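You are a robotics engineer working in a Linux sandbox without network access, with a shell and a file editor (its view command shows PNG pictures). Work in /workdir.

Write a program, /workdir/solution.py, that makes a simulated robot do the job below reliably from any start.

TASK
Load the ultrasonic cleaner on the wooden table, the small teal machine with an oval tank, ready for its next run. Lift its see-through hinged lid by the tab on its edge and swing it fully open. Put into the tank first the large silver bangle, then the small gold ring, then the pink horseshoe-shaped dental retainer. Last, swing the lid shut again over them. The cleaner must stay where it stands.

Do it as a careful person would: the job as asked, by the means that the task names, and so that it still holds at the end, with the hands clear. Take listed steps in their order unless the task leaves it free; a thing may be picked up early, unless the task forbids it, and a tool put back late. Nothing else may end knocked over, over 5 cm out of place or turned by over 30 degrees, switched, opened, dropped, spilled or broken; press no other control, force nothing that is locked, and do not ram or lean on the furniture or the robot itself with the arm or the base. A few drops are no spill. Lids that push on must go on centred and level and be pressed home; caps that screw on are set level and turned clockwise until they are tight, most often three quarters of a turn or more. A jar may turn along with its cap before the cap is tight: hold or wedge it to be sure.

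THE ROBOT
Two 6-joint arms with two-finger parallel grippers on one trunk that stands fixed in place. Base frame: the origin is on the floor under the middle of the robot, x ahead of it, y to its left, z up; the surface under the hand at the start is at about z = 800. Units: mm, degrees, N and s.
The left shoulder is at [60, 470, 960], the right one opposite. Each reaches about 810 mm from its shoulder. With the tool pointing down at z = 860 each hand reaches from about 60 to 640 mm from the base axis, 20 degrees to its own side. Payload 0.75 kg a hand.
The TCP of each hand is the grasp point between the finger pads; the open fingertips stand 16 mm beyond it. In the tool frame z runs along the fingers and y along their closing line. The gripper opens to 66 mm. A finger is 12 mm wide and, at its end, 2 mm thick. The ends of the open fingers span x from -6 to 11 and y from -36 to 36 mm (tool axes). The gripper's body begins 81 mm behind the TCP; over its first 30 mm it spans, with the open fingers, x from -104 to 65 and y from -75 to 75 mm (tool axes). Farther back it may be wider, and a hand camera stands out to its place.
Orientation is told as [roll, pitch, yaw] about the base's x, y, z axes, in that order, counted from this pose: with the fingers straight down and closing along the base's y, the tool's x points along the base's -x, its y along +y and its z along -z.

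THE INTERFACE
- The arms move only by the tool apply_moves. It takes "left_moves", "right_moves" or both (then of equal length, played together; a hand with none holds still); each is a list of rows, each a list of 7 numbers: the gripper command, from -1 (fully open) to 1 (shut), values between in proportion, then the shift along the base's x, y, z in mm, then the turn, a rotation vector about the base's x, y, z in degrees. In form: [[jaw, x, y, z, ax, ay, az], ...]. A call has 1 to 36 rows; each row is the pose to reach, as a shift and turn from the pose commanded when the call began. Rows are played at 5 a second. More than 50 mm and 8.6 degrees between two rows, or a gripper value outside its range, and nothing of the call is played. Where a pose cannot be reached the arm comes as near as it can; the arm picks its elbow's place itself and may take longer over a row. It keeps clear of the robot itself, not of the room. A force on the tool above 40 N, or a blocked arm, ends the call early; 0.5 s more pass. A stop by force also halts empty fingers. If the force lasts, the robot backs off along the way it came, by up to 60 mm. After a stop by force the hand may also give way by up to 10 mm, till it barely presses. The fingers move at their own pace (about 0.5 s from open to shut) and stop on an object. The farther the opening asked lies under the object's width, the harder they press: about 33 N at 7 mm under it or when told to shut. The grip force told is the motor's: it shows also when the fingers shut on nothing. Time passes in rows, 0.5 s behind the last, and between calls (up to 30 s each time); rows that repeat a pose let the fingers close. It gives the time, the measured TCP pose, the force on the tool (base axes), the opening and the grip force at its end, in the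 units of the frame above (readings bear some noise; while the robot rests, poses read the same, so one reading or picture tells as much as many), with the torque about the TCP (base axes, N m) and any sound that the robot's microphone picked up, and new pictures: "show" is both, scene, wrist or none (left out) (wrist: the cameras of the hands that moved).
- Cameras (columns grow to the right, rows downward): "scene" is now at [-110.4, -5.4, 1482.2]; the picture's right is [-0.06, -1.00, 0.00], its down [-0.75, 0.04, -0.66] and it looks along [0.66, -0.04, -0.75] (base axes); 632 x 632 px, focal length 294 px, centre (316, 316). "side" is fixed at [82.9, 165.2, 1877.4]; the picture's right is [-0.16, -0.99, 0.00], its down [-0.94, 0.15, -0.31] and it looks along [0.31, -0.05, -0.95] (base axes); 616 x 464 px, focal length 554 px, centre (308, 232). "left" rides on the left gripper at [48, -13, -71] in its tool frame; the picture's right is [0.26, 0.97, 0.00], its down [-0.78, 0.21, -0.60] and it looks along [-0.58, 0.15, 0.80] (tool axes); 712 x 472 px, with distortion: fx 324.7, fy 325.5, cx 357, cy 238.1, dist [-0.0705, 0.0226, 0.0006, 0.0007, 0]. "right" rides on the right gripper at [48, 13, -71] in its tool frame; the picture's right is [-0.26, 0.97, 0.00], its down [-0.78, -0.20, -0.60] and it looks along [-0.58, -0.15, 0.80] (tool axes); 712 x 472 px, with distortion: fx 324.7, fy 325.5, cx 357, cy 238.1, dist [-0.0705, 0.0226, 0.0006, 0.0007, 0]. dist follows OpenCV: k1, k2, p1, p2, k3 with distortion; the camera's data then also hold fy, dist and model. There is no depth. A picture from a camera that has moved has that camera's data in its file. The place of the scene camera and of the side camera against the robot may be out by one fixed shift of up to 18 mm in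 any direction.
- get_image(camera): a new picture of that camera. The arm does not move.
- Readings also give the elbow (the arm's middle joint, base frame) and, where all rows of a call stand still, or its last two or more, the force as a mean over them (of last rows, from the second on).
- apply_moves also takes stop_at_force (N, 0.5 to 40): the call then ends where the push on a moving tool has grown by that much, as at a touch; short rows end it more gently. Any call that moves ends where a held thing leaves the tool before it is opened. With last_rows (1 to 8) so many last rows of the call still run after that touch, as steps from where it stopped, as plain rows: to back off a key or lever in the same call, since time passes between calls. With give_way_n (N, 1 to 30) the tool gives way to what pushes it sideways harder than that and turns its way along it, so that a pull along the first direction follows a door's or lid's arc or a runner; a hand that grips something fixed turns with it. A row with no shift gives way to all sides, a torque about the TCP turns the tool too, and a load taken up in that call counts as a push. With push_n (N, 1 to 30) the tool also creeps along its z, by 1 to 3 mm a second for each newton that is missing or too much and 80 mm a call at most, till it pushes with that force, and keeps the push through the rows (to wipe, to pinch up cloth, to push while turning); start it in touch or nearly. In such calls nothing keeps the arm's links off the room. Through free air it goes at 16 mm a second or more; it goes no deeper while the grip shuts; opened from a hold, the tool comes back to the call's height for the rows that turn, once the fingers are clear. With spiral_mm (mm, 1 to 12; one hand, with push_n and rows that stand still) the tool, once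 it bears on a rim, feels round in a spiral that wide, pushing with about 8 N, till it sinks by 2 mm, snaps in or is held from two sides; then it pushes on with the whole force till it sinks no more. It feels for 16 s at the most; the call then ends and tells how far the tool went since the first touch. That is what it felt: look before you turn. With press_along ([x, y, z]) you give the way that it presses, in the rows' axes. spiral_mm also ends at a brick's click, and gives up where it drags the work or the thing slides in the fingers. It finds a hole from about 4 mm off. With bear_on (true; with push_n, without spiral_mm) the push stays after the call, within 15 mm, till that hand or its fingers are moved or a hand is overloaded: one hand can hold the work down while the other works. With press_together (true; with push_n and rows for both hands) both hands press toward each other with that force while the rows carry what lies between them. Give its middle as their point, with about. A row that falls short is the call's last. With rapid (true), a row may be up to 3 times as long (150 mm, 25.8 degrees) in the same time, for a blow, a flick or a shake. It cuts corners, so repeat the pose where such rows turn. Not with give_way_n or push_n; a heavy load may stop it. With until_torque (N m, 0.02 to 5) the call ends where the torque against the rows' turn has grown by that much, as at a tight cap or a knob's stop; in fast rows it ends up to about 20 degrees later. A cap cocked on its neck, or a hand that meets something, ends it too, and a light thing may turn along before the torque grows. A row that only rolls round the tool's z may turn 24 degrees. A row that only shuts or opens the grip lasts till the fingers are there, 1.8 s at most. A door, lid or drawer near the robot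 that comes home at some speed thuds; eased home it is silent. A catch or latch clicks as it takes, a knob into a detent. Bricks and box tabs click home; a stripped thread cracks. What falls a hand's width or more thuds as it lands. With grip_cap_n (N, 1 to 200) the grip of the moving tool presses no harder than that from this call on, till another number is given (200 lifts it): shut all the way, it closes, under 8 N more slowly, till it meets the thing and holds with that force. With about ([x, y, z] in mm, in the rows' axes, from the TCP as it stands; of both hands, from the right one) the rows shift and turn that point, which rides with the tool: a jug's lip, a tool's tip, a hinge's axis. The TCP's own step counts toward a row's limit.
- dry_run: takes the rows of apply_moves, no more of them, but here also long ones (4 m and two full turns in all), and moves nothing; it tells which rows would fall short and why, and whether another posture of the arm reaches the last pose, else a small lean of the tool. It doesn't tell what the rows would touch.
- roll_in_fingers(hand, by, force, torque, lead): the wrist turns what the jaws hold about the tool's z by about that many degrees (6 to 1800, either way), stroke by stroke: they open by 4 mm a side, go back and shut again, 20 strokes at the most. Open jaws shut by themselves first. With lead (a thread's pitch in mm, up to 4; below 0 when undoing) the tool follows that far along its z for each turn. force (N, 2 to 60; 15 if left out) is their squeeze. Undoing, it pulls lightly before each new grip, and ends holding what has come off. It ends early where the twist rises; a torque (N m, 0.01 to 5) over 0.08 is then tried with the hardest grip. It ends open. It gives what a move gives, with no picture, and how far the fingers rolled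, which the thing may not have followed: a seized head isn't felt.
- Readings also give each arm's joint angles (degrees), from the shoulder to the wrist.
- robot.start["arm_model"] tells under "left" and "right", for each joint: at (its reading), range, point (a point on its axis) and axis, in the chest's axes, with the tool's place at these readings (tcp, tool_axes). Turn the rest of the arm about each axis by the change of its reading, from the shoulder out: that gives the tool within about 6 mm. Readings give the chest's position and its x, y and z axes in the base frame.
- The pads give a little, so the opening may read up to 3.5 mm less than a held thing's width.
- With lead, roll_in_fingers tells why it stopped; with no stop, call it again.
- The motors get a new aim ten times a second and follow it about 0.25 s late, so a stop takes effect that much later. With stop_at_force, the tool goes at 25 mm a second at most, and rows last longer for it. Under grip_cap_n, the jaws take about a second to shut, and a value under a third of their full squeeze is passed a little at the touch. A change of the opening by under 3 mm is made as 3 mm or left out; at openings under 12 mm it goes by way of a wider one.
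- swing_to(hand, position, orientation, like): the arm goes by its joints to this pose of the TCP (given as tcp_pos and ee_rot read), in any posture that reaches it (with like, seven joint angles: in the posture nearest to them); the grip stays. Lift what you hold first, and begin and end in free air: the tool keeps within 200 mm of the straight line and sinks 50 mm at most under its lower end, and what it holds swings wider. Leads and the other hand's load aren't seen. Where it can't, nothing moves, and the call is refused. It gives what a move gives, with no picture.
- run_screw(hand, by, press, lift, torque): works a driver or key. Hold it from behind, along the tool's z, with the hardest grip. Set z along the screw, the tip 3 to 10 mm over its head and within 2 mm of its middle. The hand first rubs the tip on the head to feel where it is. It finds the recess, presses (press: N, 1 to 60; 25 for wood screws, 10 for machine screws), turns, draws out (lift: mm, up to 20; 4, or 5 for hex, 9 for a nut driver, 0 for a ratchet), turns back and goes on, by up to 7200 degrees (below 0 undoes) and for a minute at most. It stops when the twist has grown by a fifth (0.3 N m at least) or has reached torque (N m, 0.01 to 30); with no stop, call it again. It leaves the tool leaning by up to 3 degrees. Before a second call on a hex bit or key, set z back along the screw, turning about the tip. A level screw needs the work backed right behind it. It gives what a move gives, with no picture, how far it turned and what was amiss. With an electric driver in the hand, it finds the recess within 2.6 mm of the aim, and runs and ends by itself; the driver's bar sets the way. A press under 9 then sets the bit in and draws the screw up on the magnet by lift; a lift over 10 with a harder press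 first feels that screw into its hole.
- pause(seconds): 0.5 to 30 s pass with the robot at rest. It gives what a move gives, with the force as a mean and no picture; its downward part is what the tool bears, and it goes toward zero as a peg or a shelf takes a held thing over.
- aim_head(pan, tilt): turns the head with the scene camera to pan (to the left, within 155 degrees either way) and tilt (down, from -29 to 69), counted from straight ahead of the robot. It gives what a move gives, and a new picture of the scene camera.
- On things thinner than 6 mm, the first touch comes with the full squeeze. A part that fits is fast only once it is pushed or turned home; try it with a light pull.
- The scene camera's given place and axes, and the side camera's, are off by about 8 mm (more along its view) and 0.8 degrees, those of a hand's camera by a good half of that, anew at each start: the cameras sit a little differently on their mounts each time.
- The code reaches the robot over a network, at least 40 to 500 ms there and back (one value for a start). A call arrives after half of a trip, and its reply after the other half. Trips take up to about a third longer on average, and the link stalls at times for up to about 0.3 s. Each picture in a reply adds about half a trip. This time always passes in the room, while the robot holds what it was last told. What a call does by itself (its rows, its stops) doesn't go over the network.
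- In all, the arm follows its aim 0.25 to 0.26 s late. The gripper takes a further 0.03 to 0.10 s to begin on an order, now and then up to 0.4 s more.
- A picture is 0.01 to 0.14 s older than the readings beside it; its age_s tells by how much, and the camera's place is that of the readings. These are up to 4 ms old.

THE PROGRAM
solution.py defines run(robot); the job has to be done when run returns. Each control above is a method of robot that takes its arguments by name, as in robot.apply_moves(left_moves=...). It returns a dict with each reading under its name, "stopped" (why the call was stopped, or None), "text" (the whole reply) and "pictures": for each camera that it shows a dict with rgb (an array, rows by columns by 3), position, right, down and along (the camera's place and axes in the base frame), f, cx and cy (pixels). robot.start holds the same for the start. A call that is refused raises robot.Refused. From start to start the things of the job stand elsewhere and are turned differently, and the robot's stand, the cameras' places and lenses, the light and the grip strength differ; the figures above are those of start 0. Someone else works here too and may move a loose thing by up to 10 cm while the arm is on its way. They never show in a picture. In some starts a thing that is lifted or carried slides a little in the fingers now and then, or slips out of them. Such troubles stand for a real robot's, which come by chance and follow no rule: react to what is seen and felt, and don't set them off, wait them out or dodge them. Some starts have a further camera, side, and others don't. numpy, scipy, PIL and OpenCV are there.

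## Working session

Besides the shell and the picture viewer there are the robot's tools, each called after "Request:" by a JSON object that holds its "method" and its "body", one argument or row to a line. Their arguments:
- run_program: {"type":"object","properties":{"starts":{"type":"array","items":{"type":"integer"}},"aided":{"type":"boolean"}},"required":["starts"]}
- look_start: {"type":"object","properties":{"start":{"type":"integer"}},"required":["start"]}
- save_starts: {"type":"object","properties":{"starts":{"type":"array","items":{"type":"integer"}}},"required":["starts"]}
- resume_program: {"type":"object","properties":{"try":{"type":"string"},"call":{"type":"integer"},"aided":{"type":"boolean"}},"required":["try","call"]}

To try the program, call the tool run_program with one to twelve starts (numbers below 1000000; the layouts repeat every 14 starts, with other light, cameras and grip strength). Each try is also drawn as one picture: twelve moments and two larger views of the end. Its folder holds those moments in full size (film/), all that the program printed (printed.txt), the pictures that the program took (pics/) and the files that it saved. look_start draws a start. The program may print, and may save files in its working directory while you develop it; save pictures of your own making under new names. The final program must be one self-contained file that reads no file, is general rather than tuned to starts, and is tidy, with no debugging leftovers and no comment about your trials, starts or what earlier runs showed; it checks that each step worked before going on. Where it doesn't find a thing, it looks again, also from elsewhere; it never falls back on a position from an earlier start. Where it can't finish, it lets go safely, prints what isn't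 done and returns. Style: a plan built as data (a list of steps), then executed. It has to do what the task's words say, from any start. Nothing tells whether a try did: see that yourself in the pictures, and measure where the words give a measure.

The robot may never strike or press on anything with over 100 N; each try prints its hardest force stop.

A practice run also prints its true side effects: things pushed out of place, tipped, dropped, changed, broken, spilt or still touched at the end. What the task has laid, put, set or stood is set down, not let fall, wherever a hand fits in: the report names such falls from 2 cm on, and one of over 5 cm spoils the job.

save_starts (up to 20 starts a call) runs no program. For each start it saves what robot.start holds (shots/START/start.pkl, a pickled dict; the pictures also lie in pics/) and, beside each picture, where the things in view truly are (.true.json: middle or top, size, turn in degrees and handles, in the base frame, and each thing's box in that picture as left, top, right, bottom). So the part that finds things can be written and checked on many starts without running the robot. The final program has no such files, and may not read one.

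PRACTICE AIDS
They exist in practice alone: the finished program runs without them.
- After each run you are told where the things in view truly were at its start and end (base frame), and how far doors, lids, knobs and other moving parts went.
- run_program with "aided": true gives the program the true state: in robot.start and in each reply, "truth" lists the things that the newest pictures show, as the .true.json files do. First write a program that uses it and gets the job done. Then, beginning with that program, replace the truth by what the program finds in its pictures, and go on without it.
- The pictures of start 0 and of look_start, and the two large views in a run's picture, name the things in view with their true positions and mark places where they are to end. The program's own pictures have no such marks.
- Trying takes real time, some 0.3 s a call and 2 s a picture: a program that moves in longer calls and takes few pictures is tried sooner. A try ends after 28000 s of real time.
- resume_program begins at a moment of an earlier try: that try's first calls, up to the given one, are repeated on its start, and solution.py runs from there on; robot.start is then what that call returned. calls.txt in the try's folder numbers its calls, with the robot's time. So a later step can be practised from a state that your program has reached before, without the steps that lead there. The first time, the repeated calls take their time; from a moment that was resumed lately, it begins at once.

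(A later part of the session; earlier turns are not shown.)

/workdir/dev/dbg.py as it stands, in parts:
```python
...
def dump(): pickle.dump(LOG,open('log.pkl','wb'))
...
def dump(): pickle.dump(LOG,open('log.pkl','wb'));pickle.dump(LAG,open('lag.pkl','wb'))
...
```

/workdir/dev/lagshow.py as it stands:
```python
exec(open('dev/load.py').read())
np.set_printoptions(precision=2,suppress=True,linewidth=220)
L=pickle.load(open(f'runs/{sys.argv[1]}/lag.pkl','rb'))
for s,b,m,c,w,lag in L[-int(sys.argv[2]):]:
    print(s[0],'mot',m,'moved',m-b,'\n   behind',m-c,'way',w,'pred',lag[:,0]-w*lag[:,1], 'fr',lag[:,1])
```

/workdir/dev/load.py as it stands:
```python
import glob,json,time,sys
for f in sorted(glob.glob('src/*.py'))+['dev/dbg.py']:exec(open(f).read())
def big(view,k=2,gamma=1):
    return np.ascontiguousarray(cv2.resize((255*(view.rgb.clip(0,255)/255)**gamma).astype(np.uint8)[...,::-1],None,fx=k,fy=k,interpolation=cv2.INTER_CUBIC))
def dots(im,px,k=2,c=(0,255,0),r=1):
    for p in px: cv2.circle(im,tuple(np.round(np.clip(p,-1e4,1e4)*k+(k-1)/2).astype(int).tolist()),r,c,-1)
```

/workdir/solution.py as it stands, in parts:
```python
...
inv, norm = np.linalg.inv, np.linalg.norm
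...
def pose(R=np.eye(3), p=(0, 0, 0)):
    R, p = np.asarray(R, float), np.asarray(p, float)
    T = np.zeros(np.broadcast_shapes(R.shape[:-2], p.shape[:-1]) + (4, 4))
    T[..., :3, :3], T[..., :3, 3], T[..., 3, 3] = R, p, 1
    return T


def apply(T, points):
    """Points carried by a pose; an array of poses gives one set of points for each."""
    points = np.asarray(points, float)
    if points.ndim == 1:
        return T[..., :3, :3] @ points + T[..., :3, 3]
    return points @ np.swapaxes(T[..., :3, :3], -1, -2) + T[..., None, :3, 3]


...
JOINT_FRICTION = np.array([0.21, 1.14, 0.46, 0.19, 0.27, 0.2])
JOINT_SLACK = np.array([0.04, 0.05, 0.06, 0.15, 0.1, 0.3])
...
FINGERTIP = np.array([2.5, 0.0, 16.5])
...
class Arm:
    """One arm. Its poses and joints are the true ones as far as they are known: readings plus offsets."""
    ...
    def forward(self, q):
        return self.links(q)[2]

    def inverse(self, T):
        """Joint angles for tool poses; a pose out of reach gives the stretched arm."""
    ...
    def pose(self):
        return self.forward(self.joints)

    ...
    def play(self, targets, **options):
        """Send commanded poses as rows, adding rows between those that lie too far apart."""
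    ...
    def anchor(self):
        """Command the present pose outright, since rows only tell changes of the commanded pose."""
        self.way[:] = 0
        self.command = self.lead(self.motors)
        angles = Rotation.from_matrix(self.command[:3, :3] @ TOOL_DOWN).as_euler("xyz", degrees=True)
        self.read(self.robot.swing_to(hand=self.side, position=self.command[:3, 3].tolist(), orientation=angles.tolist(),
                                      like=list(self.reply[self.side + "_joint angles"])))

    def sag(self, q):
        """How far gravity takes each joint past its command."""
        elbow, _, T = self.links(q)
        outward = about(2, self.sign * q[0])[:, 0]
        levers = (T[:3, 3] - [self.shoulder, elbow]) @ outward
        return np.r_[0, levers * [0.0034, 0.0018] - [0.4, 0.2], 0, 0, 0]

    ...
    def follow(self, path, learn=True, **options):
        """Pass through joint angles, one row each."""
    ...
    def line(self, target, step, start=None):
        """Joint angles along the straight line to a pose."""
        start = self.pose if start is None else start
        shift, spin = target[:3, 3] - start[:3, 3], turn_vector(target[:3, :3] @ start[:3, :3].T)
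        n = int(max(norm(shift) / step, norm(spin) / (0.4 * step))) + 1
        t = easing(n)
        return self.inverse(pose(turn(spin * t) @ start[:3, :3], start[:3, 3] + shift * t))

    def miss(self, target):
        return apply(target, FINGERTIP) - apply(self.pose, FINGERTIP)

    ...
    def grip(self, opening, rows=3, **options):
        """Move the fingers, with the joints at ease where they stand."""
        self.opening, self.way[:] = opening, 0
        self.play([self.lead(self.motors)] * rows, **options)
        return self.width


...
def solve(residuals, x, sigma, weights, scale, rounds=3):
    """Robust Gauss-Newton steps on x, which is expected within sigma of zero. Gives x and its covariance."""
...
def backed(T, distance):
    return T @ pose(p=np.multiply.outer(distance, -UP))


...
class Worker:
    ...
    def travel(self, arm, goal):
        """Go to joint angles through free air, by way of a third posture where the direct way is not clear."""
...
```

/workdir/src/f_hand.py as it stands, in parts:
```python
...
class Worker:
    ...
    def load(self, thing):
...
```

```bash
cd /workdir && sed -n 7,60p runs/010_start2/printed.txt | cut -c1-200; echo ======; sed -n 7,32p runs/010_start3/printed.txt | cut -c1-200; echo =====; sed -n 7,50p runs/010_start6/printed.txt | cut -c1-200; OMP_NUM_THREADS=1 python3 dev/lagshow.py 010_start1 8
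```

```text
tab plan left [61.5 44.4 -0.7  0. ] 36
  sight left share 0.79 n 381 lid 0.6 0.58 [-3.8 -0.1 -3.6] [-0.4  0.4  0.2]
      reach 2.0
  sight left share 0.68 n 360 lid -0.6 0.67 [-0.  -0.7  0.4] [ 0.5 -0.2 -0.1]
      reach 3.6
      reach 0.6
  at tab [-0.4 -0.1  0.4]
  tab 31.6 [-0.2 -0.4  0.9]
  swing 9.1 6.9 31.5 [ 0.6 -0.2 -0.8] [0.8, -0.3, -10.3] (7.6, [454.0, 47.0, 855.0], -85.0, 0)
  swing 18.2 18.2 31.5 [ 0.4 -0.2 -1.4] [0.6, -1.7, -11.0] (19.1, [454.0, 47.0, 855.0], -85.0, 0)
  swing 27.3 26.4 31.4 [ 0.6  0.2 -3. ] [1.6, -4.8, -10.2] (27.9, [453.0, 46.0, 855.0], -85.0, 0)
  swing 36.4 35.0 31.5 [ 0.3 -0.2 -3.4] [0.8, -2.0, -10.8] (36.7, [453.0, 46.0, 855.0], -85.0, 0)
  swing 45.5 44.0 31.5 [ 0.5 -0.5 -3.7] [-6.7, 16.7, -5.9] (45.9, [453.0, 46.0, 855.0], -85.0, 0)
  swing 54.5 52.6 31.5 [ 0.4 -0.5 -4.9] [-8.5, 17.6, -5.8] (54.9, [453.0, 47.0, 855.0], -85.0, 0)
  swing 63.6 61.1 31.5 [ 0.6 -0.5 -5.1] [-10.8, 19.9, -8.1] (63.5, [453.0, 47.0, 855.0], -85.0, 0)
  swing 72.7 70.3 31.4 [-0.1 -0.4 -5.5] [-12.8, 19.8, -8.7] (72.6, [454.0, 46.0, 855.0], -85.0, 0)
  swing 81.8 78.9 31.6 [-1.4 -0.7 -5.9] [-15.7, 21.6, -11.8] (81.1, [454.0, 46.0, 855.0], -86.0, 0)
  swing 90.9 87.2 31.6 [-2.1 -0.3 -6.3] [-18.0, 20.2, -11.6] (89.3, [455.0, 46.0, 855.0], -86.0, 0)
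  swing 100.0 96.5 31.4 [ 0.   0.5 -6.8] [-17.7, 17.8, -11.0] (98.0, [457.0, 47.0, 855.0], -85.0, 0)
  swing 101.0 98.2 31.6 [-0.   0.3 -6.9] [-22.4, 23.3, -12.6] (99.7, [457.0, 47.0, 855.0], -85.0, 0)
  opened (99.9, [457.0, 47.0, 855.0], -85.0, 0) [-7.  -1.  -7.9]
  sight left share 0.66 n 312 lid 96.7 0.17 [-0.2  2.3 -1.2] [-0.4  0.2 -0.4]
  backed (99.9, [457.0, 47.0, 855.0], -85.0, 0)
  sight left share 0.86 n 352 lid 100.2 0.83 [2.9 1.2 1.3] [ 0.1 -0.2  0.3]
pick plan silver bangle right [ 54.4  -1.   18.9 -27.5   2.3   5.5  30.5   6.7   7.8] 61
      reach 1.1
      reach 0.9
   touch -1.0 [ 0.6 -0.2  0.1] [3.5, 0.1, 8.1]
   touch 1.5 [ 0.3 -0.4 -2.2] [0.7, -2.5, 13.0]
  grip 6.6 6.6 None
  sight right share 0.72 n 97 lid 98.3 0.00 [-2.6  1.7 -0.1] [-0.8  0.3 -0.3]
      reach 3.1
  sight right share 0.82 n 121 lid 98.2 0.00 [0.3 0.4 0.7] [-0.9  0.1  0.2]
      reach 0.8
  set 0.8437703785696834 [-0.2 -0.8 -1.3] 5.9 [480.1  23.6 874.6]
  sight right share 0.82 n 179 lid 100.5 0.94 [-0.1  0.2  1. ] [-0.4 -0.3 -0. ]
pick plan gold ring right [150.7  -0.5 -19.1 158.7  -2.7   4.9  29.7  15.    7.8] 83
      reach 1.5
      reach 0.6
   touch -1.0 [-0.1 -0.8 -1.4] [4.4, 3.3, 3.9]
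   touch 1.5 [ 0.2  0.1 -0.5] [-8.1, -4.6, 3.6]
   touch 4.0 [ 0.1  0.1 -3. ] [-7.8, -5.6, 5.7]
  grip 0.0 0.0 None
  sight right share 0.88 n 134 lid 98.5 0.00 [ 1.6 -2.1 -2. ] [-0.3  0.9  0.2]
      reach 2.8
  sight right share 0.75 n 117 lid 98.5 0.00 [-0.  -0.8 -0.3] [ 1.3 -0.6 -0.4]
      reach 3.4
      reach 1.6
  set 1.5980844012955935 [ 0.8 -1.3 -0.6] 0.0 [488.2  25.7 874.4]
  sight right share 0.87 n 211 lid 98.5 0.00 [ 0.6 -0.2  0.2] [-0.6  0.7  0.3]
pick plan dental retainer left [ 74.    0.5  -8.9 200.    1.4 -12.7 -31.4   5.5   0.1] 37
      reach 2.7
      reach 1.4
   touch -1.0 [-1.7  0.8 -0.4] [-14.1, 8.2, 0.9]
======
tab plan left [38.  57.3  0.6  0. ] 43
  sight left share 0.71 n 321 lid -0.2 0.58 [-2.1 -1.   2.2] [0.7 0.1 0.4]
      reach 1.7
  sight left share 0.74 n 330 lid -0.2 0.68 [-0.3  0.1 -0. ] [0.4 0.  0.1]
      reach 1.5
      reach 1.6
      reach 0.6
  at tab [ 0.5 -0.2 -0.2]
  tab 31.5 [ 0.3 -0.7  0.1]
  swing 9.1 5.8 31.5 [ 0.2  0.7 -1.3] [1.0, -1.8, -10.5] (6.5, [501.0, 12.0, 855.0], -147.0, 0)
  swing 18.2 18.0 31.4 [ 0.   0.5 -2.4] [0.9, -0.4, -11.2] (19.4, [501.0, 12.0, 855.0], -147.0, 0)
  swing 27.3 25.6 31.5 [ 0.1 -0.  -4. ] [-1.5, 3.3, -8.8] (27.7, [501.0, 12.0, 855.0], -147.0, 0)
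  swing 36.4 34.7 31.5 [ 0.1 -0.3 -4.6] [-12.5, 14.7, -2.8] (36.9, [501.0, 12.0, 855.0], -147.0, 0)
  swing 45.5 43.2 31.5 [ 0.1 -0.6 -5. ] [-16.0, 13.8, -5.9] (45.5, [501.0, 12.0, 855.0], -147.0, 0)
  swing 54.5 52.4 31.4 [-0.1 -0.3 -6.1] [-14.9, 14.3, -7.6] (55.2, [501.0, 12.0, 855.0], -147.0, 0)
  swing 63.6 61.2 31.4 [ 0.  -0.6 -6.3] [-14.7, 14.7, -7.6] (64.0, [501.0, 12.0, 855.0], -147.0, 0)
  swing 72.7 69.6 31.5 [ 0.2 -0.8 -6.7] [-16.1, 17.6, -6.8] (72.5, [501.0, 12.0, 855.0], -147.0, 0)
  swing 81.8 78.8 31.5 [ 0.4 -0.8 -6.9] [-19.2, 19.0, -8.5] (81.9, [501.0, 12.0, 855.0], -147.0, 0)
  swing 90.9 87.3 31.4 [-0.1 -0.7 -7.4] [-23.1, 22.8, -11.7] (90.5, [501.0, 12.0, 855.0], -147.0, 0)
   STOP stopped in row 4 (left hand): the force on the tool passed its limit at 40 N (the readings are from after the stop); the commanded pose is now the measured one time_s: 134.0
left_tcp_pos: [554.7, -64.9, 1055.7]
left_ee_rot: [-5.7, -58.7, -51.0]
left_wrist_force: [15.3, -14.5, 7.8]
left_ft_torque: [0.57, 0.23, 0.02]
left_grip_width: 31.5
left_gripper_force: 2
=====
tab plan left [-28.1 -75.    0.3  -0.1] 26
  sight left share 0.86 n 372 lid -0.5 0.84 [0.1 0.5 1.1] [-0.  -0.2 -0.3]
      reach 1.4
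  sight left share 0.86 n 315 lid -1.7 0.76 [-0.4  0.5  1.5] [ 0.2 -0.2  0. ]
      reach 2.2
      reach 1.2
  at tab [0.7 0.4 0.9]
  tab 31.5 [ 0.4 -0.7  3.5]
   STOP stopped in row 3 (left hand): the force on the tool passed its limit at 40 N (the readings are from after the stop); the commanded pose is now the measured one time_s: 103.2
left_tcp_pos: [493.7, 4.8, 923.1]
left_ee_rot: [-2.0, 27.2, 84.5]
left_wrist_force: [-23.9, 21.1, -6.9]
left_ft_torque: [-0.4, -0.01, -0.03]
left_grip_width: 31.5
left_gripper_force: 25.
  swing 9.1 2.5 31.5 [ 1.1 -0.8  3.3] [-12.4, 8.8, -6.3] (2.9, [496.0, 51.0, 856.0], -2.0, 1)
  opened (3.1, [497.0, 51.0, 856.0], -2.0, 1) [ 1.1 -0.9  2.6]
  sight left share 0.50 n 208 lid 13.6 0.49 [-0.2 -2.9  7. ] [ 4.2  0.4 -0.6]
  backed (21.9, [497.0, 52.0, 858.0], -2.0, 1)
  sight left share 0.20 n 59 lid 12.4 0.15 [6.8 9.1 1.3] [ -1.3 -11.7  -2.3]
pick plan silver bangle right [138.9   0.2 -30.3 200.   -0.2   5.   28.   -2.1   5.8] 297
      reach 4.1
      reach 1.1
      reach 0.7
   touch -1.0 [-0.3  1.  -1.2] [3.0, 4.3, 5.7]
   touch 1.5 [-0.4 -1.  -1. ] [-13.5, -11.2, 3.2]
   touch 4.0 [-0.1 -0.7 -2.2] [3.1, 3.6, 6.2]
  grip 6.3 6.3 None
  sight right share 0.29 n 63 lid 9.1 0.34 [ 2.1  9.7 -5.2] [ 2.  -0.4 -1.6]
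      reach 3.5
  sight right share 0.32 n 55 lid 15.9 0.32 [10.9  7.2 -6.2] [ 0.8  2.8 -3.3]
      reach 2.3
      reach 1.9
  set 1.9268173557039177 [-0.3 -0.3 -2.9] 6.3 [529.1  61.7 873.9]
  sight right share 0.24 n 60 lid 7.9 0.31 [ 4.7 10.5  0.4] [ 3.5 -2.6  1.8]
pick plan gold ring right [175.2   0.7  22.9  22.4   9.1   8.7 -43.   17.4   0.9] 268
      reach 6.2
      reach 5.2
      reach 2.4
      reach 2.6
      reach 1.5
   touch -1.0 [-1.9 -1.2 -0.5] [-3.9, -3.2, 4.0]
   touch 1.5 [-0.8 -0.8 -1.7] [15.4, 9.4, 9.2]
   touch 4.0 [-1.  -0.7 -4.3] [-3.2, -3.9, 9.6]
r mot [  60.83   31.64   68.67  -29.93   65.3  -116.69] moved [  24.68   41.7   -40.    -33.02   -5.58 -111.8 ] 
   behind [-0.1  -1.11  0.48  0.12 -0.19  0.64] way [ 1.    1.   -1.   -1.   -0.49 -1.  ] pred [-0.36 -1.36  0.52  0.38  0.25  0.1 ] fr [0.2  1.05 0.43 0.19 0.27 0.2 ]
r mot [  59.21   33.65   68.65  -29.97   62.59 -117.5 ] moved [-1.62  1.95  0.07 -0.07 -2.69 -0.7 ] 
   behind [ 0.12 -1.4  -0.11  0.22  0.13  0.14] way [-1.    1.    0.34 -0.7  -1.   -1.  ] pred [ 0.25 -1.16 -0.09  0.11  0.39  0.54] fr [0.2  1.03 0.43 0.19 0.27 0.2 ]
r mot [  58.5    36.11   68.14  -30.04   61.14 -117.24] moved [-0.7   2.46 -0.58 -0.05 -1.39  0.23] 
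   behind [ 0.16 -1.07  0.06  0.45  0.18 -0.22] way [-1.    1.   -0.7  -1.   -1.    0.49] pred [ 0.12 -1.39  0.36  0.17  0.13 -0.13] fr [0.2  1.05 0.43 0.19 0.27 0.2 ]
r mot [  58.52   36.15   68.09  -30.51   61.29 -117.16] moved [ 0.01  0.03 -0.06 -0.47  0.15  0.08] 
   behind [ 0.21  1.28 -0.69  0.34  0.23 -0.02] way [-1.   -1.    1.   -1.   -0.7   0.34] pred [ 0.15  0.92 -0.37  0.53  0.09 -0.1 ] fr [0.2  1.04 0.43 0.19 0.27 0.2 ]
r mot [  58.46   35.75   68.77  -30.65   60.99 -116.66] moved [-0.05 -0.4   0.68 -0.15 -0.29  0.5 ] 
   behind [ 0.19  1.33 -0.41 -0.32  0.06  0.42] way [-1.   -1.    1.    1.   -1.    0.24] pred [ 0.19  1.36 -0.77  0.02  0.17 -0.08] fr [0.2  1.24 0.46 0.19 0.27 0.2 ]
r mot [  58.44   35.73   68.63  -30.15   61.2  -117.02] moved [-0.02 -0.02 -0.13  0.5   0.21 -0.35] 
   behind [ 0.11  0.95  0.62 -0.08 -0.34  0.2 ] way [-0.7 -0.7 -1.   1.   1.  -1. ] pred [ 0.13  0.97  0.39 -0.25 -0.45  0.16] fr [0.2  1.23 0.46 0.24 0.27 0.2 ]
r mot [  58.45   35.82   68.01  -30.27   61.27 -117.08] moved [ 0.    0.1  -0.63 -0.12  0.06 -0.06] 
   behind [ 0.09 -1.09  0.19  0.38  0.3   0.07] way [-0.49  1.   -1.   -1.   -1.   -0.7 ] pred [ 0.09 -1.13  0.59  0.34  0.13  0.13] fr [0.2  1.23 0.53 0.23 0.24 0.2 ]
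r mot [  58.41   35.88   68.82  -30.39   60.66 -117.2 ] moved [-0.03  0.05  0.81 -0.11 -0.61 -0.11] 
   behind [ 0.03 -0.68 -0.26  0.19 -0.19 -0.02] way [-0.34  0.7   1.   -0.7  -1.   -0.49] pred [ 0.06 -0.73 -0.67  0.3   0.25  0.09] fr [0.2  1.23 0.49 0.24 0.26 0.2 ]
```

```bash
cd /workdir && cat > dev/e6.py <<'E'
def run(robot):
    w=Worker(robot);R=[]
    a=w.arms[0]
    a.anchor();w.travel(a,np.array([45,40,50,15,75,30.]))
    def rec(tag): R.append((tag,a.inverse(a.command),a.motors.copy(),{k:v for k,v in a.reply.items() if k.startswith('left') or k=='time_s'}))
    rec('start')
    for k in range(3): a.play([a.command]*10);rec('hold')
    a.opening=20;a.play([a.command]*7,grip_cap_n=28);rec('shut')
    a.opening=66;a.play([a.command]*7);rec('open')
    a.grip(20,rows=7);rec('centre shut')
    a.grip(66,rows=7);rec('centre open')
    q=a.inverse(a.command)
    for j,st in ((1,.4),(2,.25),(4,.15),(0,.12)):
        for d in [1]*6+[-1]*9+[1]*3:
            q=q+st*d*np.eye(6)[j];a.play([a.forward(q)]);rec('j%d'%j)
    pickle.dump(R,open('rec.pkl','wb'))
E
cat src/*.py dev/dbg.py dev/e6.py > solution.py
```

```text
(no output)
```

Request:
{"method": "run_program", "body": {
  "starts": [6],
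  "aided": true
}}

```text
start 6: the program ran to its end; ended at 94 s after 81 calls; force stops 0; side effects: none; picture: runs/011_start6/film.png
truly, at the start (base frame, mm): ultrasonic cleaner lid middle [496.0, 64.0, 915.0], turned to -0.0 degrees (shut 0.0, open 100.0); silver bangle middle [531.0, -194.0, 803.0], turned -53.0 degrees; ultrasonic cleaner middle [497.0, 51.0, 856.0], turned -1.0 degrees; gold ring middle [442.0, -73.0, 802.0], turned -171.0 degrees; dental retainer middle [573.0, 205.0, 805.0], turned -53.0 degrees; ultrasonic start button middle [540.0, -15.0, 861.0], slid to -0.0 (shut 0.0, open 4.0); ultrasonic cleaner cord middle [565.0, 90.0, 809.0]
truly, at the end (base frame, mm): ultrasonic cleaner lid middle [496.0, 64.0, 915.0], turned to -0.0 degrees (shut 0.0, open 100.0); silver bangle middle [531.0, -194.0, 803.0], turned -53.0 degrees; ultrasonic cleaner middle [497.0, 51.0, 856.0], turned -1.0 degrees; gold ring middle [442.0, -73.0, 802.0], turned -171.0 degrees; dental retainer middle [573.0, 205.0, 805.0], turned -53.0 degrees; ultrasonic start button middle [540.0, -15.0, 861.0], slid to -0.0 (shut 0.0, open 4.0); ultrasonic cleaner cord middle [565.0, 90.0, 809.0]; ultrasonic cleaner plug middle [614.0, 150.0, 821.0], turned -4.0 degrees
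truly, parts that move: ultrasonic cleaner lid turns from 0 (shut) to 100 (open) degrees: -0 at the start, -0 to -0 on the way, -0 at the end; ultrasonic start button slides from 0 (shut) to 4 (open) mm: -0 at the start, -0 to -0 on the way, -0 at the end
```

```bash
cd /workdir && python3 - <<'E'
import pickle,numpy as np,glob
np.set_printoptions(precision=2,suppress=True,linewidth=220,formatter={'float':'{:6.2f}'.format})
R=pickle.load(open(sorted(glob.glob('runs/*_start6/rec.pkl'))[-1],'rb'))
for tag,c,m,r in R:
    j=np.array(r['left_joint angles'])[[0,1,3,4,5,6]]
    print('%-6s'%tag[:6],r['time_s'],'cmd',c[[0,1,2,4]],'j',j,'m-j',m-j,r['left_tcp_pos'],r['left_elbow'],r['left_wrist_force'])
E
```

```text
start  5.1 cmd [ 44.79  39.53  49.11  74.73] j [ 44.80  40.00  49.90  14.80  75.40  30.20] m-j [ -0.00  -0.07  -0.03  -0.08   0.01   0.05] [443.6, 19.7, 965.5] [229.0, 302.1, 1152.2] [-18.4, 18.8, -4.5]
hold   7.8 cmd [ 44.79  39.53  49.11  74.73] j [ 44.80  40.00  49.70  14.80  75.30  30.20] m-j [ -0.02  -0.01   0.01  -0.04   0.07   0.02] [444.1, 19.3, 965.9] [228.9, 302.2, 1151.0] [-15.7, 14.1, -2.9]
hold   10.6 cmd [ 44.79  39.53  49.11  74.73] j [ 44.80  40.10  49.60  14.80  75.30  30.20] m-j [ -0.03  -0.12   0.09   0.00  -0.03  -0.03] [444.4, 19.0, 966.2] [228.9, 302.2, 1151.0] [-13.2, 12.8, -1.4]
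hold   13.3 cmd [ 44.79  39.53  49.11  74.73] j [ 44.80  40.10  49.50  14.80  75.30  30.20] m-j [ -0.02  -0.01   0.01  -0.03   0.02   0.10] [444.7, 18.7, 966.2] [230.0, 302.0, 1150.9] [-10.1, 10.1, -1.4]
shut   16.7 cmd [ 44.79  39.53  49.11  74.73] j [ 44.80  40.10  50.10  14.80  74.30  30.10] m-j [ -0.07  -0.04   0.06   0.09  -0.02   0.05] [445.9, 17.9, 963.5] [230.0, 302.0, 1150.9] [7.2, -6.9, 6.2]
open   19.3 cmd [ 44.79  39.53  49.11  74.73] j [ 44.80  40.20  50.20  15.00  74.10  29.70] m-j [ -0.03  -0.18   0.14  -0.12  -0.05   0.11] [445.8, 17.6, 963.0] [230.0, 302.0, 1150.9] [7.2, -6.4, 4.6]
centre 21.5 cmd [ 44.96  38.46  50.03  73.68] j [ 44.90  40.10  50.80  14.80  73.50  29.70] m-j [  0.00  -0.09   0.10   0.03  -0.10   0.07] [445.2, 16.7, 960.2] [229.0, 301.0, 1150.9] [-0.3, 1.1, -4.6]
centre 23.6 cmd [ 45.09  38.45  50.58  73.03] j [ 45.00  40.10  51.30  14.80  72.70  29.70] m-j [  0.03  -0.10   0.02   0.03   0.07   0.02] [444.9, 15.5, 958.3] [229.0, 301.0, 1150.9] [15.3, -14.9, 3.5]
j1     24.6 cmd [ 45.09  38.85  50.58  73.03] j [ 45.20  40.10  51.40  14.60  72.60  29.70] m-j [ -0.01  -0.20   0.15  -0.01   0.04   0.08] [443.9, 15.2, 957.8] [228.0, 301.1, 1150.9] [14.6, -14.5, 5.3]
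j1     25.6 cmd [ 45.09  39.25  50.58  73.03] j [ 45.20  40.10  51.40  14.60  72.70  29.80] m-j [ -0.03  -0.16   0.09   0.04   0.04  -0.01] [443.8, 15.3, 957.7] [228.0, 301.1, 1150.9] [-8.4, 7.9, -1.6]
j1     26.6 cmd [ 45.09  39.65  50.58  73.03] j [ 45.20  40.10  51.40  14.90  72.70  29.80] m-j [ -0.02  -0.16   0.08  -0.06   0.01   0.07] [443.4, 14.7, 958.0] [228.0, 301.1, 1150.9] [-3.2, 1.8, 0.4]
j1     27.6 cmd [ 45.09  40.05  50.58  73.03] j [ 45.20  40.30  51.40  14.90  72.70  29.80] m-j [ -0.03  -0.13   0.23  -0.02  -0.14   0.03] [443.4, 14.7, 954.9] [229.0, 300.1, 1150.0] [-8.1, 9.4, 1.2]
j1     28.5 cmd [ 45.09  40.45  50.58  73.03] j [ 45.20  40.80  51.40  14.90  72.70  29.80] m-j [ -0.08  -0.10  -0.00   0.03   0.01   0.03] [443.8, 14.7, 950.7] [229.9, 299.1, 1147.8] [-8.3, 7.6, 1.0]
j1     29.5 cmd [ 45.09  40.85  50.58  73.03] j [ 45.10  41.20  51.40  14.90  72.70  29.80] m-j [  0.02  -0.14   0.14   0.04  -0.14   0.01] [443.8, 14.8, 946.2] [231.1, 297.9, 1147.0] [-7.8, 7.0, 1.2]
j1     30.4 cmd [ 45.09  40.45  50.58  73.03] j [ 45.10  41.30  51.00  14.90  73.20  29.80] m-j [  0.04  -0.13   0.08  -0.03   0.01   0.02] [443.2, 15.1, 947.3] [230.9, 298.0, 1146.1] [-19.9, 19.4, -5.9]
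j1     31.4 cmd [ 45.09  40.05  50.58  73.03] j [ 45.10  41.30  51.00  14.80  73.10  29.80] m-j [  0.04  -0.19   0.19  -0.02  -0.10  -0.04] [443.7, 15.1, 947.3] [230.9, 298.0, 1146.1] [0.0, 1.2, 1.0]
j1     32.4 cmd [ 45.09  39.65  50.58  73.03] j [ 45.20  41.30  50.90  14.80  73.20  29.80] m-j [ -0.07  -0.09   0.03   0.02   0.03   0.02] [443.7, 15.0, 947.7] [230.9, 298.0, 1146.1] [-0.8, 0.2, -0.6]
j1     33.4 cmd [ 45.09  39.25  50.58  73.03] j [ 45.10  41.30  50.90  14.80  73.20  29.80] m-j [  0.04  -0.15   0.13  -0.03  -0.08  -0.00] [443.8, 15.0, 947.8] [230.9, 298.0, 1146.1] [5.0, -2.7, 0.3]
j1     34.3 cmd [ 45.09  38.85  50.58  73.03] j [ 45.20  41.30  50.50  14.70  73.60  29.80] m-j [ -0.03  -0.07   0.01  -0.04   0.02   0.07] [443.8, 14.9, 949.7] [230.9, 298.0, 1146.1] [-8.8, 8.9, -7.7]
j1     35.3 cmd [ 45.09  38.45  50.58  73.03] j [ 45.20  41.30  50.50  14.70  73.40  29.80] m-j [ -0.05  -0.18   0.08   0.02  -0.04   0.07] [444.3, 14.5, 950.6] [230.9, 298.0, 1146.1] [7.8, -7.8, -2.2]
j1     36.2 cmd [ 45.09  38.05  50.58  73.03] j [ 45.20  41.20  50.50  14.70  73.40  29.80] m-j [ -0.05  -0.08   0.03   0.02   0.02   0.08] [444.3, 14.5, 950.9] [230.9, 298.0, 1146.1] [11.5, -12.0, -3.2]
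j1     37.2 cmd [ 45.09  37.65  50.58  73.03] j [ 45.20  40.70  50.50  14.70  73.20  29.80] m-j [ -0.07  -0.14   0.15   0.03  -0.07   0.05] [444.9, 14.2, 956.2] [230.0, 299.1, 1148.8] [20.9, -20.9, 3.4]
j1     38.2 cmd [ 45.09  37.25  50.58  73.03] j [ 45.20  40.70  50.50  14.70  73.50  29.80] m-j [ -0.06  -0.18   0.12   0.06  -0.07   0.04] [444.1, 14.7, 956.5] [230.0, 299.1, 1148.8] [2.3, -3.0, -7.9]
j1     39.1 cmd [ 45.09  37.65  50.58  73.03] j [ 45.10  40.60  50.60  14.80  73.10  29.70] m-j [  0.06  -0.09   0.10  -0.10  -0.02   0.05] [444.8, 14.1, 956.5] [230.0, 299.1, 1148.8] [22.9, -22.6, 3.8]
j1     40.1 cmd [ 45.09  38.05  50.58  73.03] j [ 45.10  40.60  50.60  14.70  73.20  29.70] m-j [  0.05  -0.11   0.17  -0.03  -0.05   0.07] [444.6, 14.6, 956.1] [230.1, 300.1, 1149.1] [-2.8, 2.3, -5.8]
j1     41.1 cmd [ 45.09  38.45  50.58  73.03] j [ 45.10  40.60  50.60  14.70  73.10  29.70] m-j [  0.03  -0.10   0.08   0.01   0.00   0.03] [445.0, 14.3, 956.6] [230.1, 300.1, 1149.1] [-4.3, 1.3, -4.7]
j2     42.1 cmd [ 45.09  38.45  50.83  73.03] j [ 45.10  40.60  50.60  14.80  73.20  29.70] m-j [  0.01  -0.14   0.15  -0.03  -0.04   0.02] [444.7, 14.6, 956.6] [230.1, 300.1, 1149.1] [15.3, -17.1, 4.8]
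j2     43.1 cmd [ 45.09  38.45  51.08  73.03] j [ 45.10  40.50  50.90  14.70  73.00  29.60] m-j [  0.00  -0.08   0.13  -0.10   0.03   0.10] [444.8, 15.4, 955.3] [230.1, 300.1, 1149.1] [13.3, -13.8, 2.5]
j2     44.0 cmd [ 45.09  38.45  51.33  73.03] j [ 45.10  40.50  51.70  14.70  72.90  29.60] m-j [  0.02  -0.10   0.03  -0.08   0.03   0.12] [443.2, 16.7, 951.3] [228.8, 300.1, 1149.1] [17.8, -17.5, 3.1]
j2     45.0 cmd [ 45.09  38.45  51.58  73.03] j [ 45.10  40.50  51.80  14.80  73.00  29.60] m-j [ -0.02  -0.10   0.07  -0.06  -0.04   0.09] [442.8, 17.1, 950.5] [228.8, 300.1, 1149.1] [1.3, -1.2, -2.5]
j2     45.9 cmd [ 45.09  38.45  51.83  73.03] j [ 45.10  40.50  52.10  14.70  73.00  29.60] m-j [ -0.04  -0.15   0.11   0.01  -0.02  -0.02] [442.2, 18.2, 948.9] [229.0, 300.0, 1150.0] [4.7, -4.9, -1.9]
j2     47.0 cmd [ 45.09  38.45  52.08  73.03] j [ 45.10  40.40  52.80  14.70  72.70  29.60] m-j [ -0.01  -0.02   0.04  -0.05   0.08   0.09] [441.0, 19.3, 944.9] [229.0, 300.0, 1150.0] [10.0, -8.9, -1.3]
j2     48.0 cmd [ 45.09  38.45  51.83  73.03] j [ 45.10  40.40  52.70  14.70  73.10  29.60] m-j [ -0.03  -0.10   0.10   0.02  -0.09   0.03] [440.5, 19.6, 945.8] [229.0, 300.0, 1150.0] [-8.9, 9.3, -7.7]
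j2     48.9 cmd [ 45.09  38.45  51.58  73.03] j [ 45.10  40.40  52.20  14.90  73.20  29.60] m-j [ -0.04  -0.07   0.14   0.01  -0.01   0.04] [440.8, 18.5, 948.3] [229.0, 300.0, 1150.0] [-9.1, 8.8, -7.4]
j2     50.1 cmd [ 45.09  38.45  51.33  73.03] j [ 45.10  40.40  52.10  14.90  72.90  29.50] m-j [ -0.04  -0.11   0.13  -0.01   0.02   0.04] [441.9, 17.7, 949.6] [229.0, 300.0, 1150.0] [-2.8, 4.1, -5.5]
j2     51.0 cmd [ 45.09  38.45  51.08  73.03] j [ 45.10  40.40  51.60  14.80  73.40  29.70] m-j [  0.01  -0.05   0.02  -0.10  -0.00   0.04] [442.2, 17.4, 952.1] [229.0, 300.0, 1150.0] [-8.8, 9.3, -8.3]
j2     52.1 cmd [ 45.09  38.45  50.83  73.03] j [ 45.10  40.40  51.50  14.70  72.90  29.70] m-j [  0.01  -0.05  -0.02  -0.04   0.03   0.10] [443.8, 16.1, 953.4] [229.0, 300.0, 1150.0] [-1.1, 2.8, -4.8]
j2     53.1 cmd [ 45.09  38.45  50.58  73.03] j [ 45.20  40.40  50.80  14.60  73.40  29.80] m-j [ -0.07  -0.06   0.07   0.08   0.02   0.04] [443.8, 15.5, 956.8] [229.0, 300.0, 1150.0] [-11.1, 11.3, -7.8]
j2     54.0 cmd [ 45.09  38.45  50.33  73.03] j [ 45.20  40.40  50.80  14.80  73.30  29.80] m-j [ -0.05  -0.06  -0.07  -0.03   0.04   0.12] [444.0, 14.7, 957.8] [229.0, 300.0, 1150.0] [3.5, -2.5, -0.4]
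j2     55.0 cmd [ 45.09  38.45  50.08  73.03] j [ 45.20  40.40  50.20  14.80  73.40  29.80] m-j [ -0.07  -0.12   0.11   0.01  -0.06   0.07] [445.0, 13.7, 961.1] [229.0, 300.0, 1150.0] [-10.8, 10.8, -5.7]
j2     55.9 cmd [ 45.09  38.45  49.83  73.03] j [ 45.20  40.40  50.10  14.80  73.40  29.80] m-j [ -0.05  -0.07   0.06  -0.09   0.08   0.14] [445.1, 13.8, 961.3] [229.0, 300.0, 1150.0] [-9.2, 9.3, -5.5]
j2     56.9 cmd [ 45.09  38.45  50.08  73.03] j [ 45.20  40.40  50.20  14.70  73.10  29.80] m-j [ -0.06  -0.14   0.04   0.05   0.03   0.01] [445.8, 13.2, 961.9] [229.0, 300.0, 1150.0] [13.7, -15.0, 5.1]
j2     57.9 cmd [ 45.09  38.45  50.33  73.03] j [ 45.20  40.40  50.20  14.60  73.20  29.80] m-j [ -0.06  -0.11  -0.03  -0.04   0.07   0.08] [446.0, 13.7, 961.7] [229.0, 300.0, 1150.0] [1.1, 0.0, -2.1]
j2     58.8 cmd [ 45.09  38.45  50.58  73.03] j [ 45.20  40.30  50.40  14.60  73.10  29.80] m-j [ -0.05   0.02  -0.07  -0.07   0.11   0.08] [445.8, 14.0, 960.4] [229.0, 300.0, 1150.0] [14.8, -13.6, 5.4]
j4     59.9 cmd [ 45.09  38.45  50.58  73.18] j [ 45.20  40.30  50.30  14.60  73.60  29.90] m-j [ -0.07  -0.07   0.10   0.07   0.03  -0.03] [444.4, 14.9, 960.6] [229.0, 300.0, 1150.0] [8.1, -8.8, 3.1]
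j4     60.9 cmd [ 45.09  38.45  50.58  73.33] j [ 45.20  40.30  50.40  14.70  73.40  29.90] m-j [ -0.07  -0.09   0.08  -0.01   0.02   0.01] [444.7, 14.6, 960.6] [229.0, 300.0, 1150.0] [13.2, -13.2, 5.3]
j4     61.8 cmd [ 45.09  38.45  50.58  73.48] j [ 45.20  40.30  50.60  14.70  73.30  29.90] m-j [ -0.05  -0.11   0.10  -0.04   0.05   0.02] [444.3, 14.9, 959.4] [229.0, 300.0, 1150.0] [15.7, -14.9, 5.2]
j4     62.8 cmd [ 45.09  38.45  50.58  73.63] j [ 45.20  40.30  50.50  14.70  74.00  30.00] m-j [ -0.02  -0.07   0.05  -0.11  -0.04   0.05] [443.0, 15.8, 959.4] [229.0, 300.0, 1150.0] [-12.6, 12.5, -8.4]
j4     63.8 cmd [ 45.09  38.45  50.58  73.78] j [ 45.20  40.30  50.50  14.70  74.00  30.00] m-j [ -0.04  -0.03  -0.07  -0.06   0.11   0.07] [442.9, 15.9, 959.6] [229.0, 300.0, 1150.0] [2.7, -2.0, 0.2]
j4     64.7 cmd [ 45.09  38.45  50.58  73.93] j [ 45.20  40.30  50.50  14.70  74.00  30.00] m-j [ -0.04  -0.03  -0.07  -0.06   0.11   0.07] [442.9, 15.9, 959.6] [229.0, 300.0, 1150.0] [10.0, -9.0, 3.4]
j4     65.7 cmd [ 45.09  38.45  50.58  73.78] j [ 45.20  40.30  50.50  14.70  74.00  30.00] m-j [ -0.05  -0.05  -0.01  -0.06   0.08   0.05] [442.9, 16.0, 959.5] [229.0, 300.0, 1150.0] [8.3, -9.0, 2.9]
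j4     66.7 cmd [ 45.09  38.45  50.58  73.63] j [ 45.20  40.30  50.50  14.70  74.00  30.00] m-j [ -0.05  -0.05  -0.01  -0.06   0.08   0.05] [442.9, 16.0, 959.5] [229.0, 300.0, 1150.0] [-2.5, 2.5, -4.1]
j4     67.6 cmd [ 45.09  38.45  50.58  73.48] j [ 45.20  40.30  50.70  14.70  73.50  29.90] m-j [ -0.07  -0.12   0.08  -0.03   0.01   0.06] [443.8, 15.5, 959.0] [229.0, 300.0, 1150.0] [15.6, -15.8, 4.7]
j4     68.6 cmd [ 45.09  38.45  50.58  73.33] j [ 45.20  40.30  50.70  14.70  73.40  29.90] m-j [ -0.06  -0.18   0.19  -0.08  -0.03   0.04] [443.9, 15.5, 959.0] [229.0, 300.0, 1150.0] [5.4, -6.5, 0.5]
j4     69.6 cmd [ 45.09  38.45  50.58  73.18] j [ 45.20  40.20  50.80  14.70  73.40  29.90] m-j [ -0.06  -0.08   0.09  -0.08  -0.03   0.04] [443.9, 15.5, 959.0] [229.2, 299.9, 1151.0] [5.2, -6.1, 0.2]
j4     70.5 cmd [ 45.09  38.45  50.58  73.03] j [ 45.20  40.30  50.40  14.60  73.70  29.90] m-j [ -0.07  -0.18   0.18   0.09  -0.08   0.08] [443.9, 15.2, 960.7] [229.1, 299.9, 1149.9] [-13.9, 13.8, -7.8]
j4     71.5 cmd [ 45.09  38.45  50.58  72.88] j [ 45.20  40.20  50.40  14.60  73.30  29.90] m-j [ -0.08  -0.13   0.19   0.05  -0.08   0.05] [445.1, 14.5, 961.5] [229.0, 300.1, 1150.9] [11.8, -10.6, 4.1]
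j4     72.5 cmd [ 45.09  38.45  50.58  72.73] j [ 45.20  40.20  50.40  14.60  73.20  29.90] m-j [ -0.07  -0.11   0.15   0.05   0.03   0.06] [445.1, 14.4, 961.5] [229.0, 300.1, 1150.9] [-3.0, 2.6, -2.5]
j4     73.5 cmd [ 45.09  38.45  50.58  72.58] j [ 45.20  40.20  50.40  14.60  73.20  29.90] m-j [ -0.08  -0.09   0.08   0.05   0.08   0.07] [445.2, 14.4, 961.7] [229.0, 300.1, 1150.9] [-3.2, 2.0, -2.0]
j4     74.4 cmd [ 45.09  38.45  50.58  72.73] j [ 45.20  40.20  50.40  14.60  73.20  29.90] m-j [ -0.08  -0.11   0.10   0.05   0.09   0.06] [445.2, 14.5, 961.8] [229.0, 300.1, 1150.9] [5.5, -7.5, 1.4]
j4     75.4 cmd [ 45.09  38.45  50.58  72.88] j [ 45.20  40.20  50.40  14.60  73.20  29.90] m-j [ -0.08  -0.11   0.11   0.05   0.07   0.05] [445.2, 14.5, 961.7] [229.0, 300.1, 1150.9] [10.8, -10.4, 3.7]
j4     76.3 cmd [ 45.09  38.45  50.58  73.03] j [ 45.20  40.20  51.00  14.60  72.90  29.80] m-j [ -0.05  -0.15   0.14   0.04  -0.07   0.08] [444.6, 14.8, 958.7] [229.0, 300.9, 1151.0] [15.9, -16.9, 4.1]
j0     77.3 cmd [ 45.21  38.45  50.58  73.03] j [ 45.10  40.20  51.10  14.70  72.90  29.80] m-j [  0.05  -0.11  -0.00  -0.01   0.01   0.10] [444.4, 14.8, 958.5] [229.0, 300.9, 1151.0] [7.1, -8.0, 0.4]
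j0     78.2 cmd [ 45.33  38.45  50.58  73.03] j [ 45.20  40.20  51.00  14.70  72.90  29.90] m-j [ -0.01  -0.11   0.06  -0.02   0.04   0.05] [444.1, 14.5, 958.7] [228.0, 300.0, 1151.1] [-3.1, 4.4, -4.5]
j0     79.2 cmd [ 45.45  38.45  50.58  73.03] j [ 45.30  40.20  51.00  14.80  73.00  29.90] m-j [  0.06  -0.07  -0.07  -0.07   0.11   0.07] [442.5, 13.3, 958.9] [228.0, 300.0, 1151.1] [-8.2, 9.4, -6.9]
j0     80.1 cmd [ 45.57  38.45  50.58  73.03] j [ 45.50  40.10  51.00  14.80  73.00  29.90] m-j [  0.02  -0.04   0.09   0.03  -0.02  -0.02] [440.9, 12.1, 958.9] [227.1, 299.2, 1151.0] [3.0, -2.1, -1.9]
j0     81.1 cmd [ 45.69  38.45  50.58  73.03] j [ 45.50  40.10  51.00  14.80  73.00  29.90] m-j [  0.04  -0.04   0.06   0.03   0.02   0.00] [440.8, 12.0, 959.1] [227.1, 299.2, 1151.0] [3.4, -1.6, -1.3]
j0     82.0 cmd [ 45.81  38.45  50.58  73.03] j [ 45.80  40.10  51.00  14.80  73.00  29.90] m-j [ -0.07  -0.03  -0.01   0.03   0.07   0.01] [439.3, 10.7, 959.3] [227.1, 299.2, 1151.0] [3.3, -3.2, -0.5]
j0     83.0 cmd [ 45.69  38.45  50.58  73.03] j [ 45.80  40.10  51.00  14.80  73.00  29.90] m-j [ -0.07  -0.03  -0.02   0.03   0.09   0.01] [439.3, 10.7, 959.4] [227.1, 299.2, 1151.0] [8.6, -9.3, 1.9]
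j0     84.0 cmd [ 45.57  38.45  50.58  73.03] j [ 45.70  40.10  51.00  14.80  73.00  29.90] m-j [  0.00  -0.04  -0.03   0.00   0.08   0.09] [439.6, 10.9, 959.5] [227.1, 299.2, 1151.0] [5.6, -6.2, 0.8]
j0     84.9 cmd [ 45.45  38.45  50.58  73.03] j [ 45.70  40.10  51.00  14.80  73.00  29.90] m-j [ -0.04  -0.20   0.30   0.03  -0.07  -0.00] [439.5, 11.6, 959.3] [227.1, 299.2, 1151.0] [5.0, -6.2, 0.5]
j0     85.9 cmd [ 45.33  38.45  50.58  73.03] j [ 45.50  40.10  51.00  14.80  73.00  29.80] m-j [  0.04  -0.13   0.08  -0.03  -0.01   0.10] [440.9, 12.1, 959.8] [227.0, 300.0, 1150.9] [-7.8, 6.5, -5.6]
j0     86.8 cmd [ 45.21  38.45  50.58  73.03] j [ 45.30  40.10  51.00  14.90  73.00  29.50] m-j [  0.01  -0.03  -0.16  -0.04   0.21   0.10] [442.6, 13.4, 960.1] [228.0, 300.1, 1151.0] [1.5, -3.3, 0.2]
j0     87.8 cmd [ 45.09  38.45  50.58  73.03] j [ 45.30  40.10  51.00  14.70  73.00  29.80] m-j [  0.00  -0.11   0.05  -0.06  -0.02   0.07] [443.2, 13.9, 959.7] [228.0, 300.1, 1151.0] [3.6, -5.4, -1.6]
j0     88.8 cmd [ 44.97  38.45  50.58  73.03] j [ 45.20  40.10  51.00  14.60  73.30  29.80] m-j [ -0.06  -0.05  -0.13   0.09   0.06   0.01] [443.9, 15.3, 959.9] [228.1, 301.0, 1151.0] [-10.3, 9.7, -6.8]
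j0     89.8 cmd [ 44.85  38.45  50.58  73.03] j [ 45.10  40.10  50.90  14.60  73.30  29.80] m-j [ -0.06  -0.16   0.13   0.09   0.01  -0.00] [444.4, 16.2, 960.1] [229.1, 301.0, 1150.9] [-5.2, 3.9, -4.1]
j0     90.7 cmd [ 44.73  38.45  50.58  73.03] j [ 44.90  40.10  50.90  14.60  73.30  29.80] m-j [  0.02  -0.19   0.12   0.02  -0.06   0.07] [445.7, 17.0, 960.4] [229.1, 301.0, 1150.9] [-9.3, 8.5, -5.4]
j0     91.7 cmd [ 44.85  38.45  50.58  73.03] j [ 44.90  40.10  50.90  14.60  73.30  29.80] m-j [ -0.01  -0.15   0.01   0.02   0.01   0.05] [446.0, 17.1, 960.6] [229.0, 301.9, 1151.1] [2.1, -3.0, -1.5]
j0     92.6 cmd [ 44.97  38.45  50.58  73.03] j [ 44.90  40.10  50.80  14.60  73.30  29.80] m-j [ -0.01  -0.15   0.08   0.02   0.05   0.06] [446.0, 17.1, 960.8] [229.0, 301.9, 1151.1] [-1.4, 2.0, -2.0]
j0     93.6 cmd [ 45.09  38.45  50.58  73.03] j [ 45.00  40.00  50.80  14.60  73.30  29.80] m-j [ -0.01  -0.06   0.09   0.02   0.05   0.06] [445.2, 16.5, 960.9] [229.0, 301.0, 1151.0] [0.9, 1.1, -1.0]
```

```bash
cd /workdir && cat > dev/e7.py <<'E'
def learn2(self,began,goal,noise,proc):
    behind = self.motors - self.inverse(self.command) - self.sag(self.motors)
    travel = np.abs(self.motors - began)
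    self.lag_doubt[:, 0, 0] += (proc + 0.002 * travel.sum()) ** 2
    for j in np.flatnonzero(np.abs(self.way) == 1):
        h = np.array([1.0, -self.way[j]])
        gain = self.lag_doubt[j] @ h / (h @ self.lag_doubt[j] @ h + noise[j] ** 2)
        self.lag[j] += gain * (behind[j] - h @ self.lag[j])
        self.lag_doubt[j] -= np.outer(gain, h @ self.lag_doubt[j])
    self.lag[:, 1] = np.clip(self.lag[:, 1], 0.5 * JOINT_FRICTION, 1.7 * JOINT_FRICTION)
def jac(a):
    q=a.joints;p=apply(a.forward(q),FINGERTIP)
    return np.stack([(apply(a.forward(q+.01*e),FINGERTIP)-p)/.01 for e in np.eye(6)],1)
def fine(a,T,w,gain,leadk):
    J=jac(a);W=np.array(w,float)
    dq=W*(J.T@np.linalg.solve((J*W)@J.T+0.5*np.eye(3),a.miss(T)))*gain
    way=np.where(np.abs(dq)>JOINT_SLACK,np.sign(dq),a.way)
    way[1]=a.way[1] if w[1]==0 else way[1]
    c=a.inverse(a.command)+dq+leadk*(way-a.way)*a.lag[:,1]
    a.way=way;a.play([a.forward(c)])
def run(robot):
    w=Worker(robot);R=[];rng=np.random.default_rng(1)
    a=w.arms[0];a.anchor()
    old=Arm.learn_lag
    for k in range(16):
        q=np.array([rng.uniform(30,55),0,rng.uniform(42,95),rng.uniform(-30,30),rng.uniform(45,95),rng.uniform(-90,90)])
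        q[1]=35
        while a.forward(q)[2,3]<1010: q[1]-=2
        T0=a.forward(q);w.travel(a,a.inverse(backed(T0,40)))
        for name in 'ABCDE':
            T=pose(p=rng.normal(size=3)*2)@T0
            Arm.learn_lag=old if name=='A' else lambda s,b,g:learn2(s,b,g,[.08,.2,.35,.15,.35,.2],.03)
            a.follow(a.line(backed(T,36),12));a.follow(a.line(backed(T,18),12));a.follow(a.line(T,6));m=[a.miss(T)]
            for it in range(3):
                if name in 'AB': a.follow(a.line(T,6))
                elif name=='C': fine(a,T,[1,0,1,1,1,0],1,1)
                elif name=='D': fine(a,T,[1,0,1,1,1,0],.9,.5)
                elif name=='E': fine(a,T,[1,0,1,1,1,0],1,0)
                m.append(a.miss(T))
            R.append((name,q,np.array(m)))
    pickle.dump(R,open('rec.pkl','wb'))
    for name in 'ABCDE':
        M=np.array([norm(m,axis=1) for n,q,m in R if n==name])
        print(name,'mean',M.mean(0),'max',M.max(0),'best so far',np.minimum.accumulate(M,1).mean(0),np.minimum.accumulate(M,1).max(0))
E
cat src/*.py dev/dbg.py dev/e7.py > solution.py
```

```text
(no output)
```

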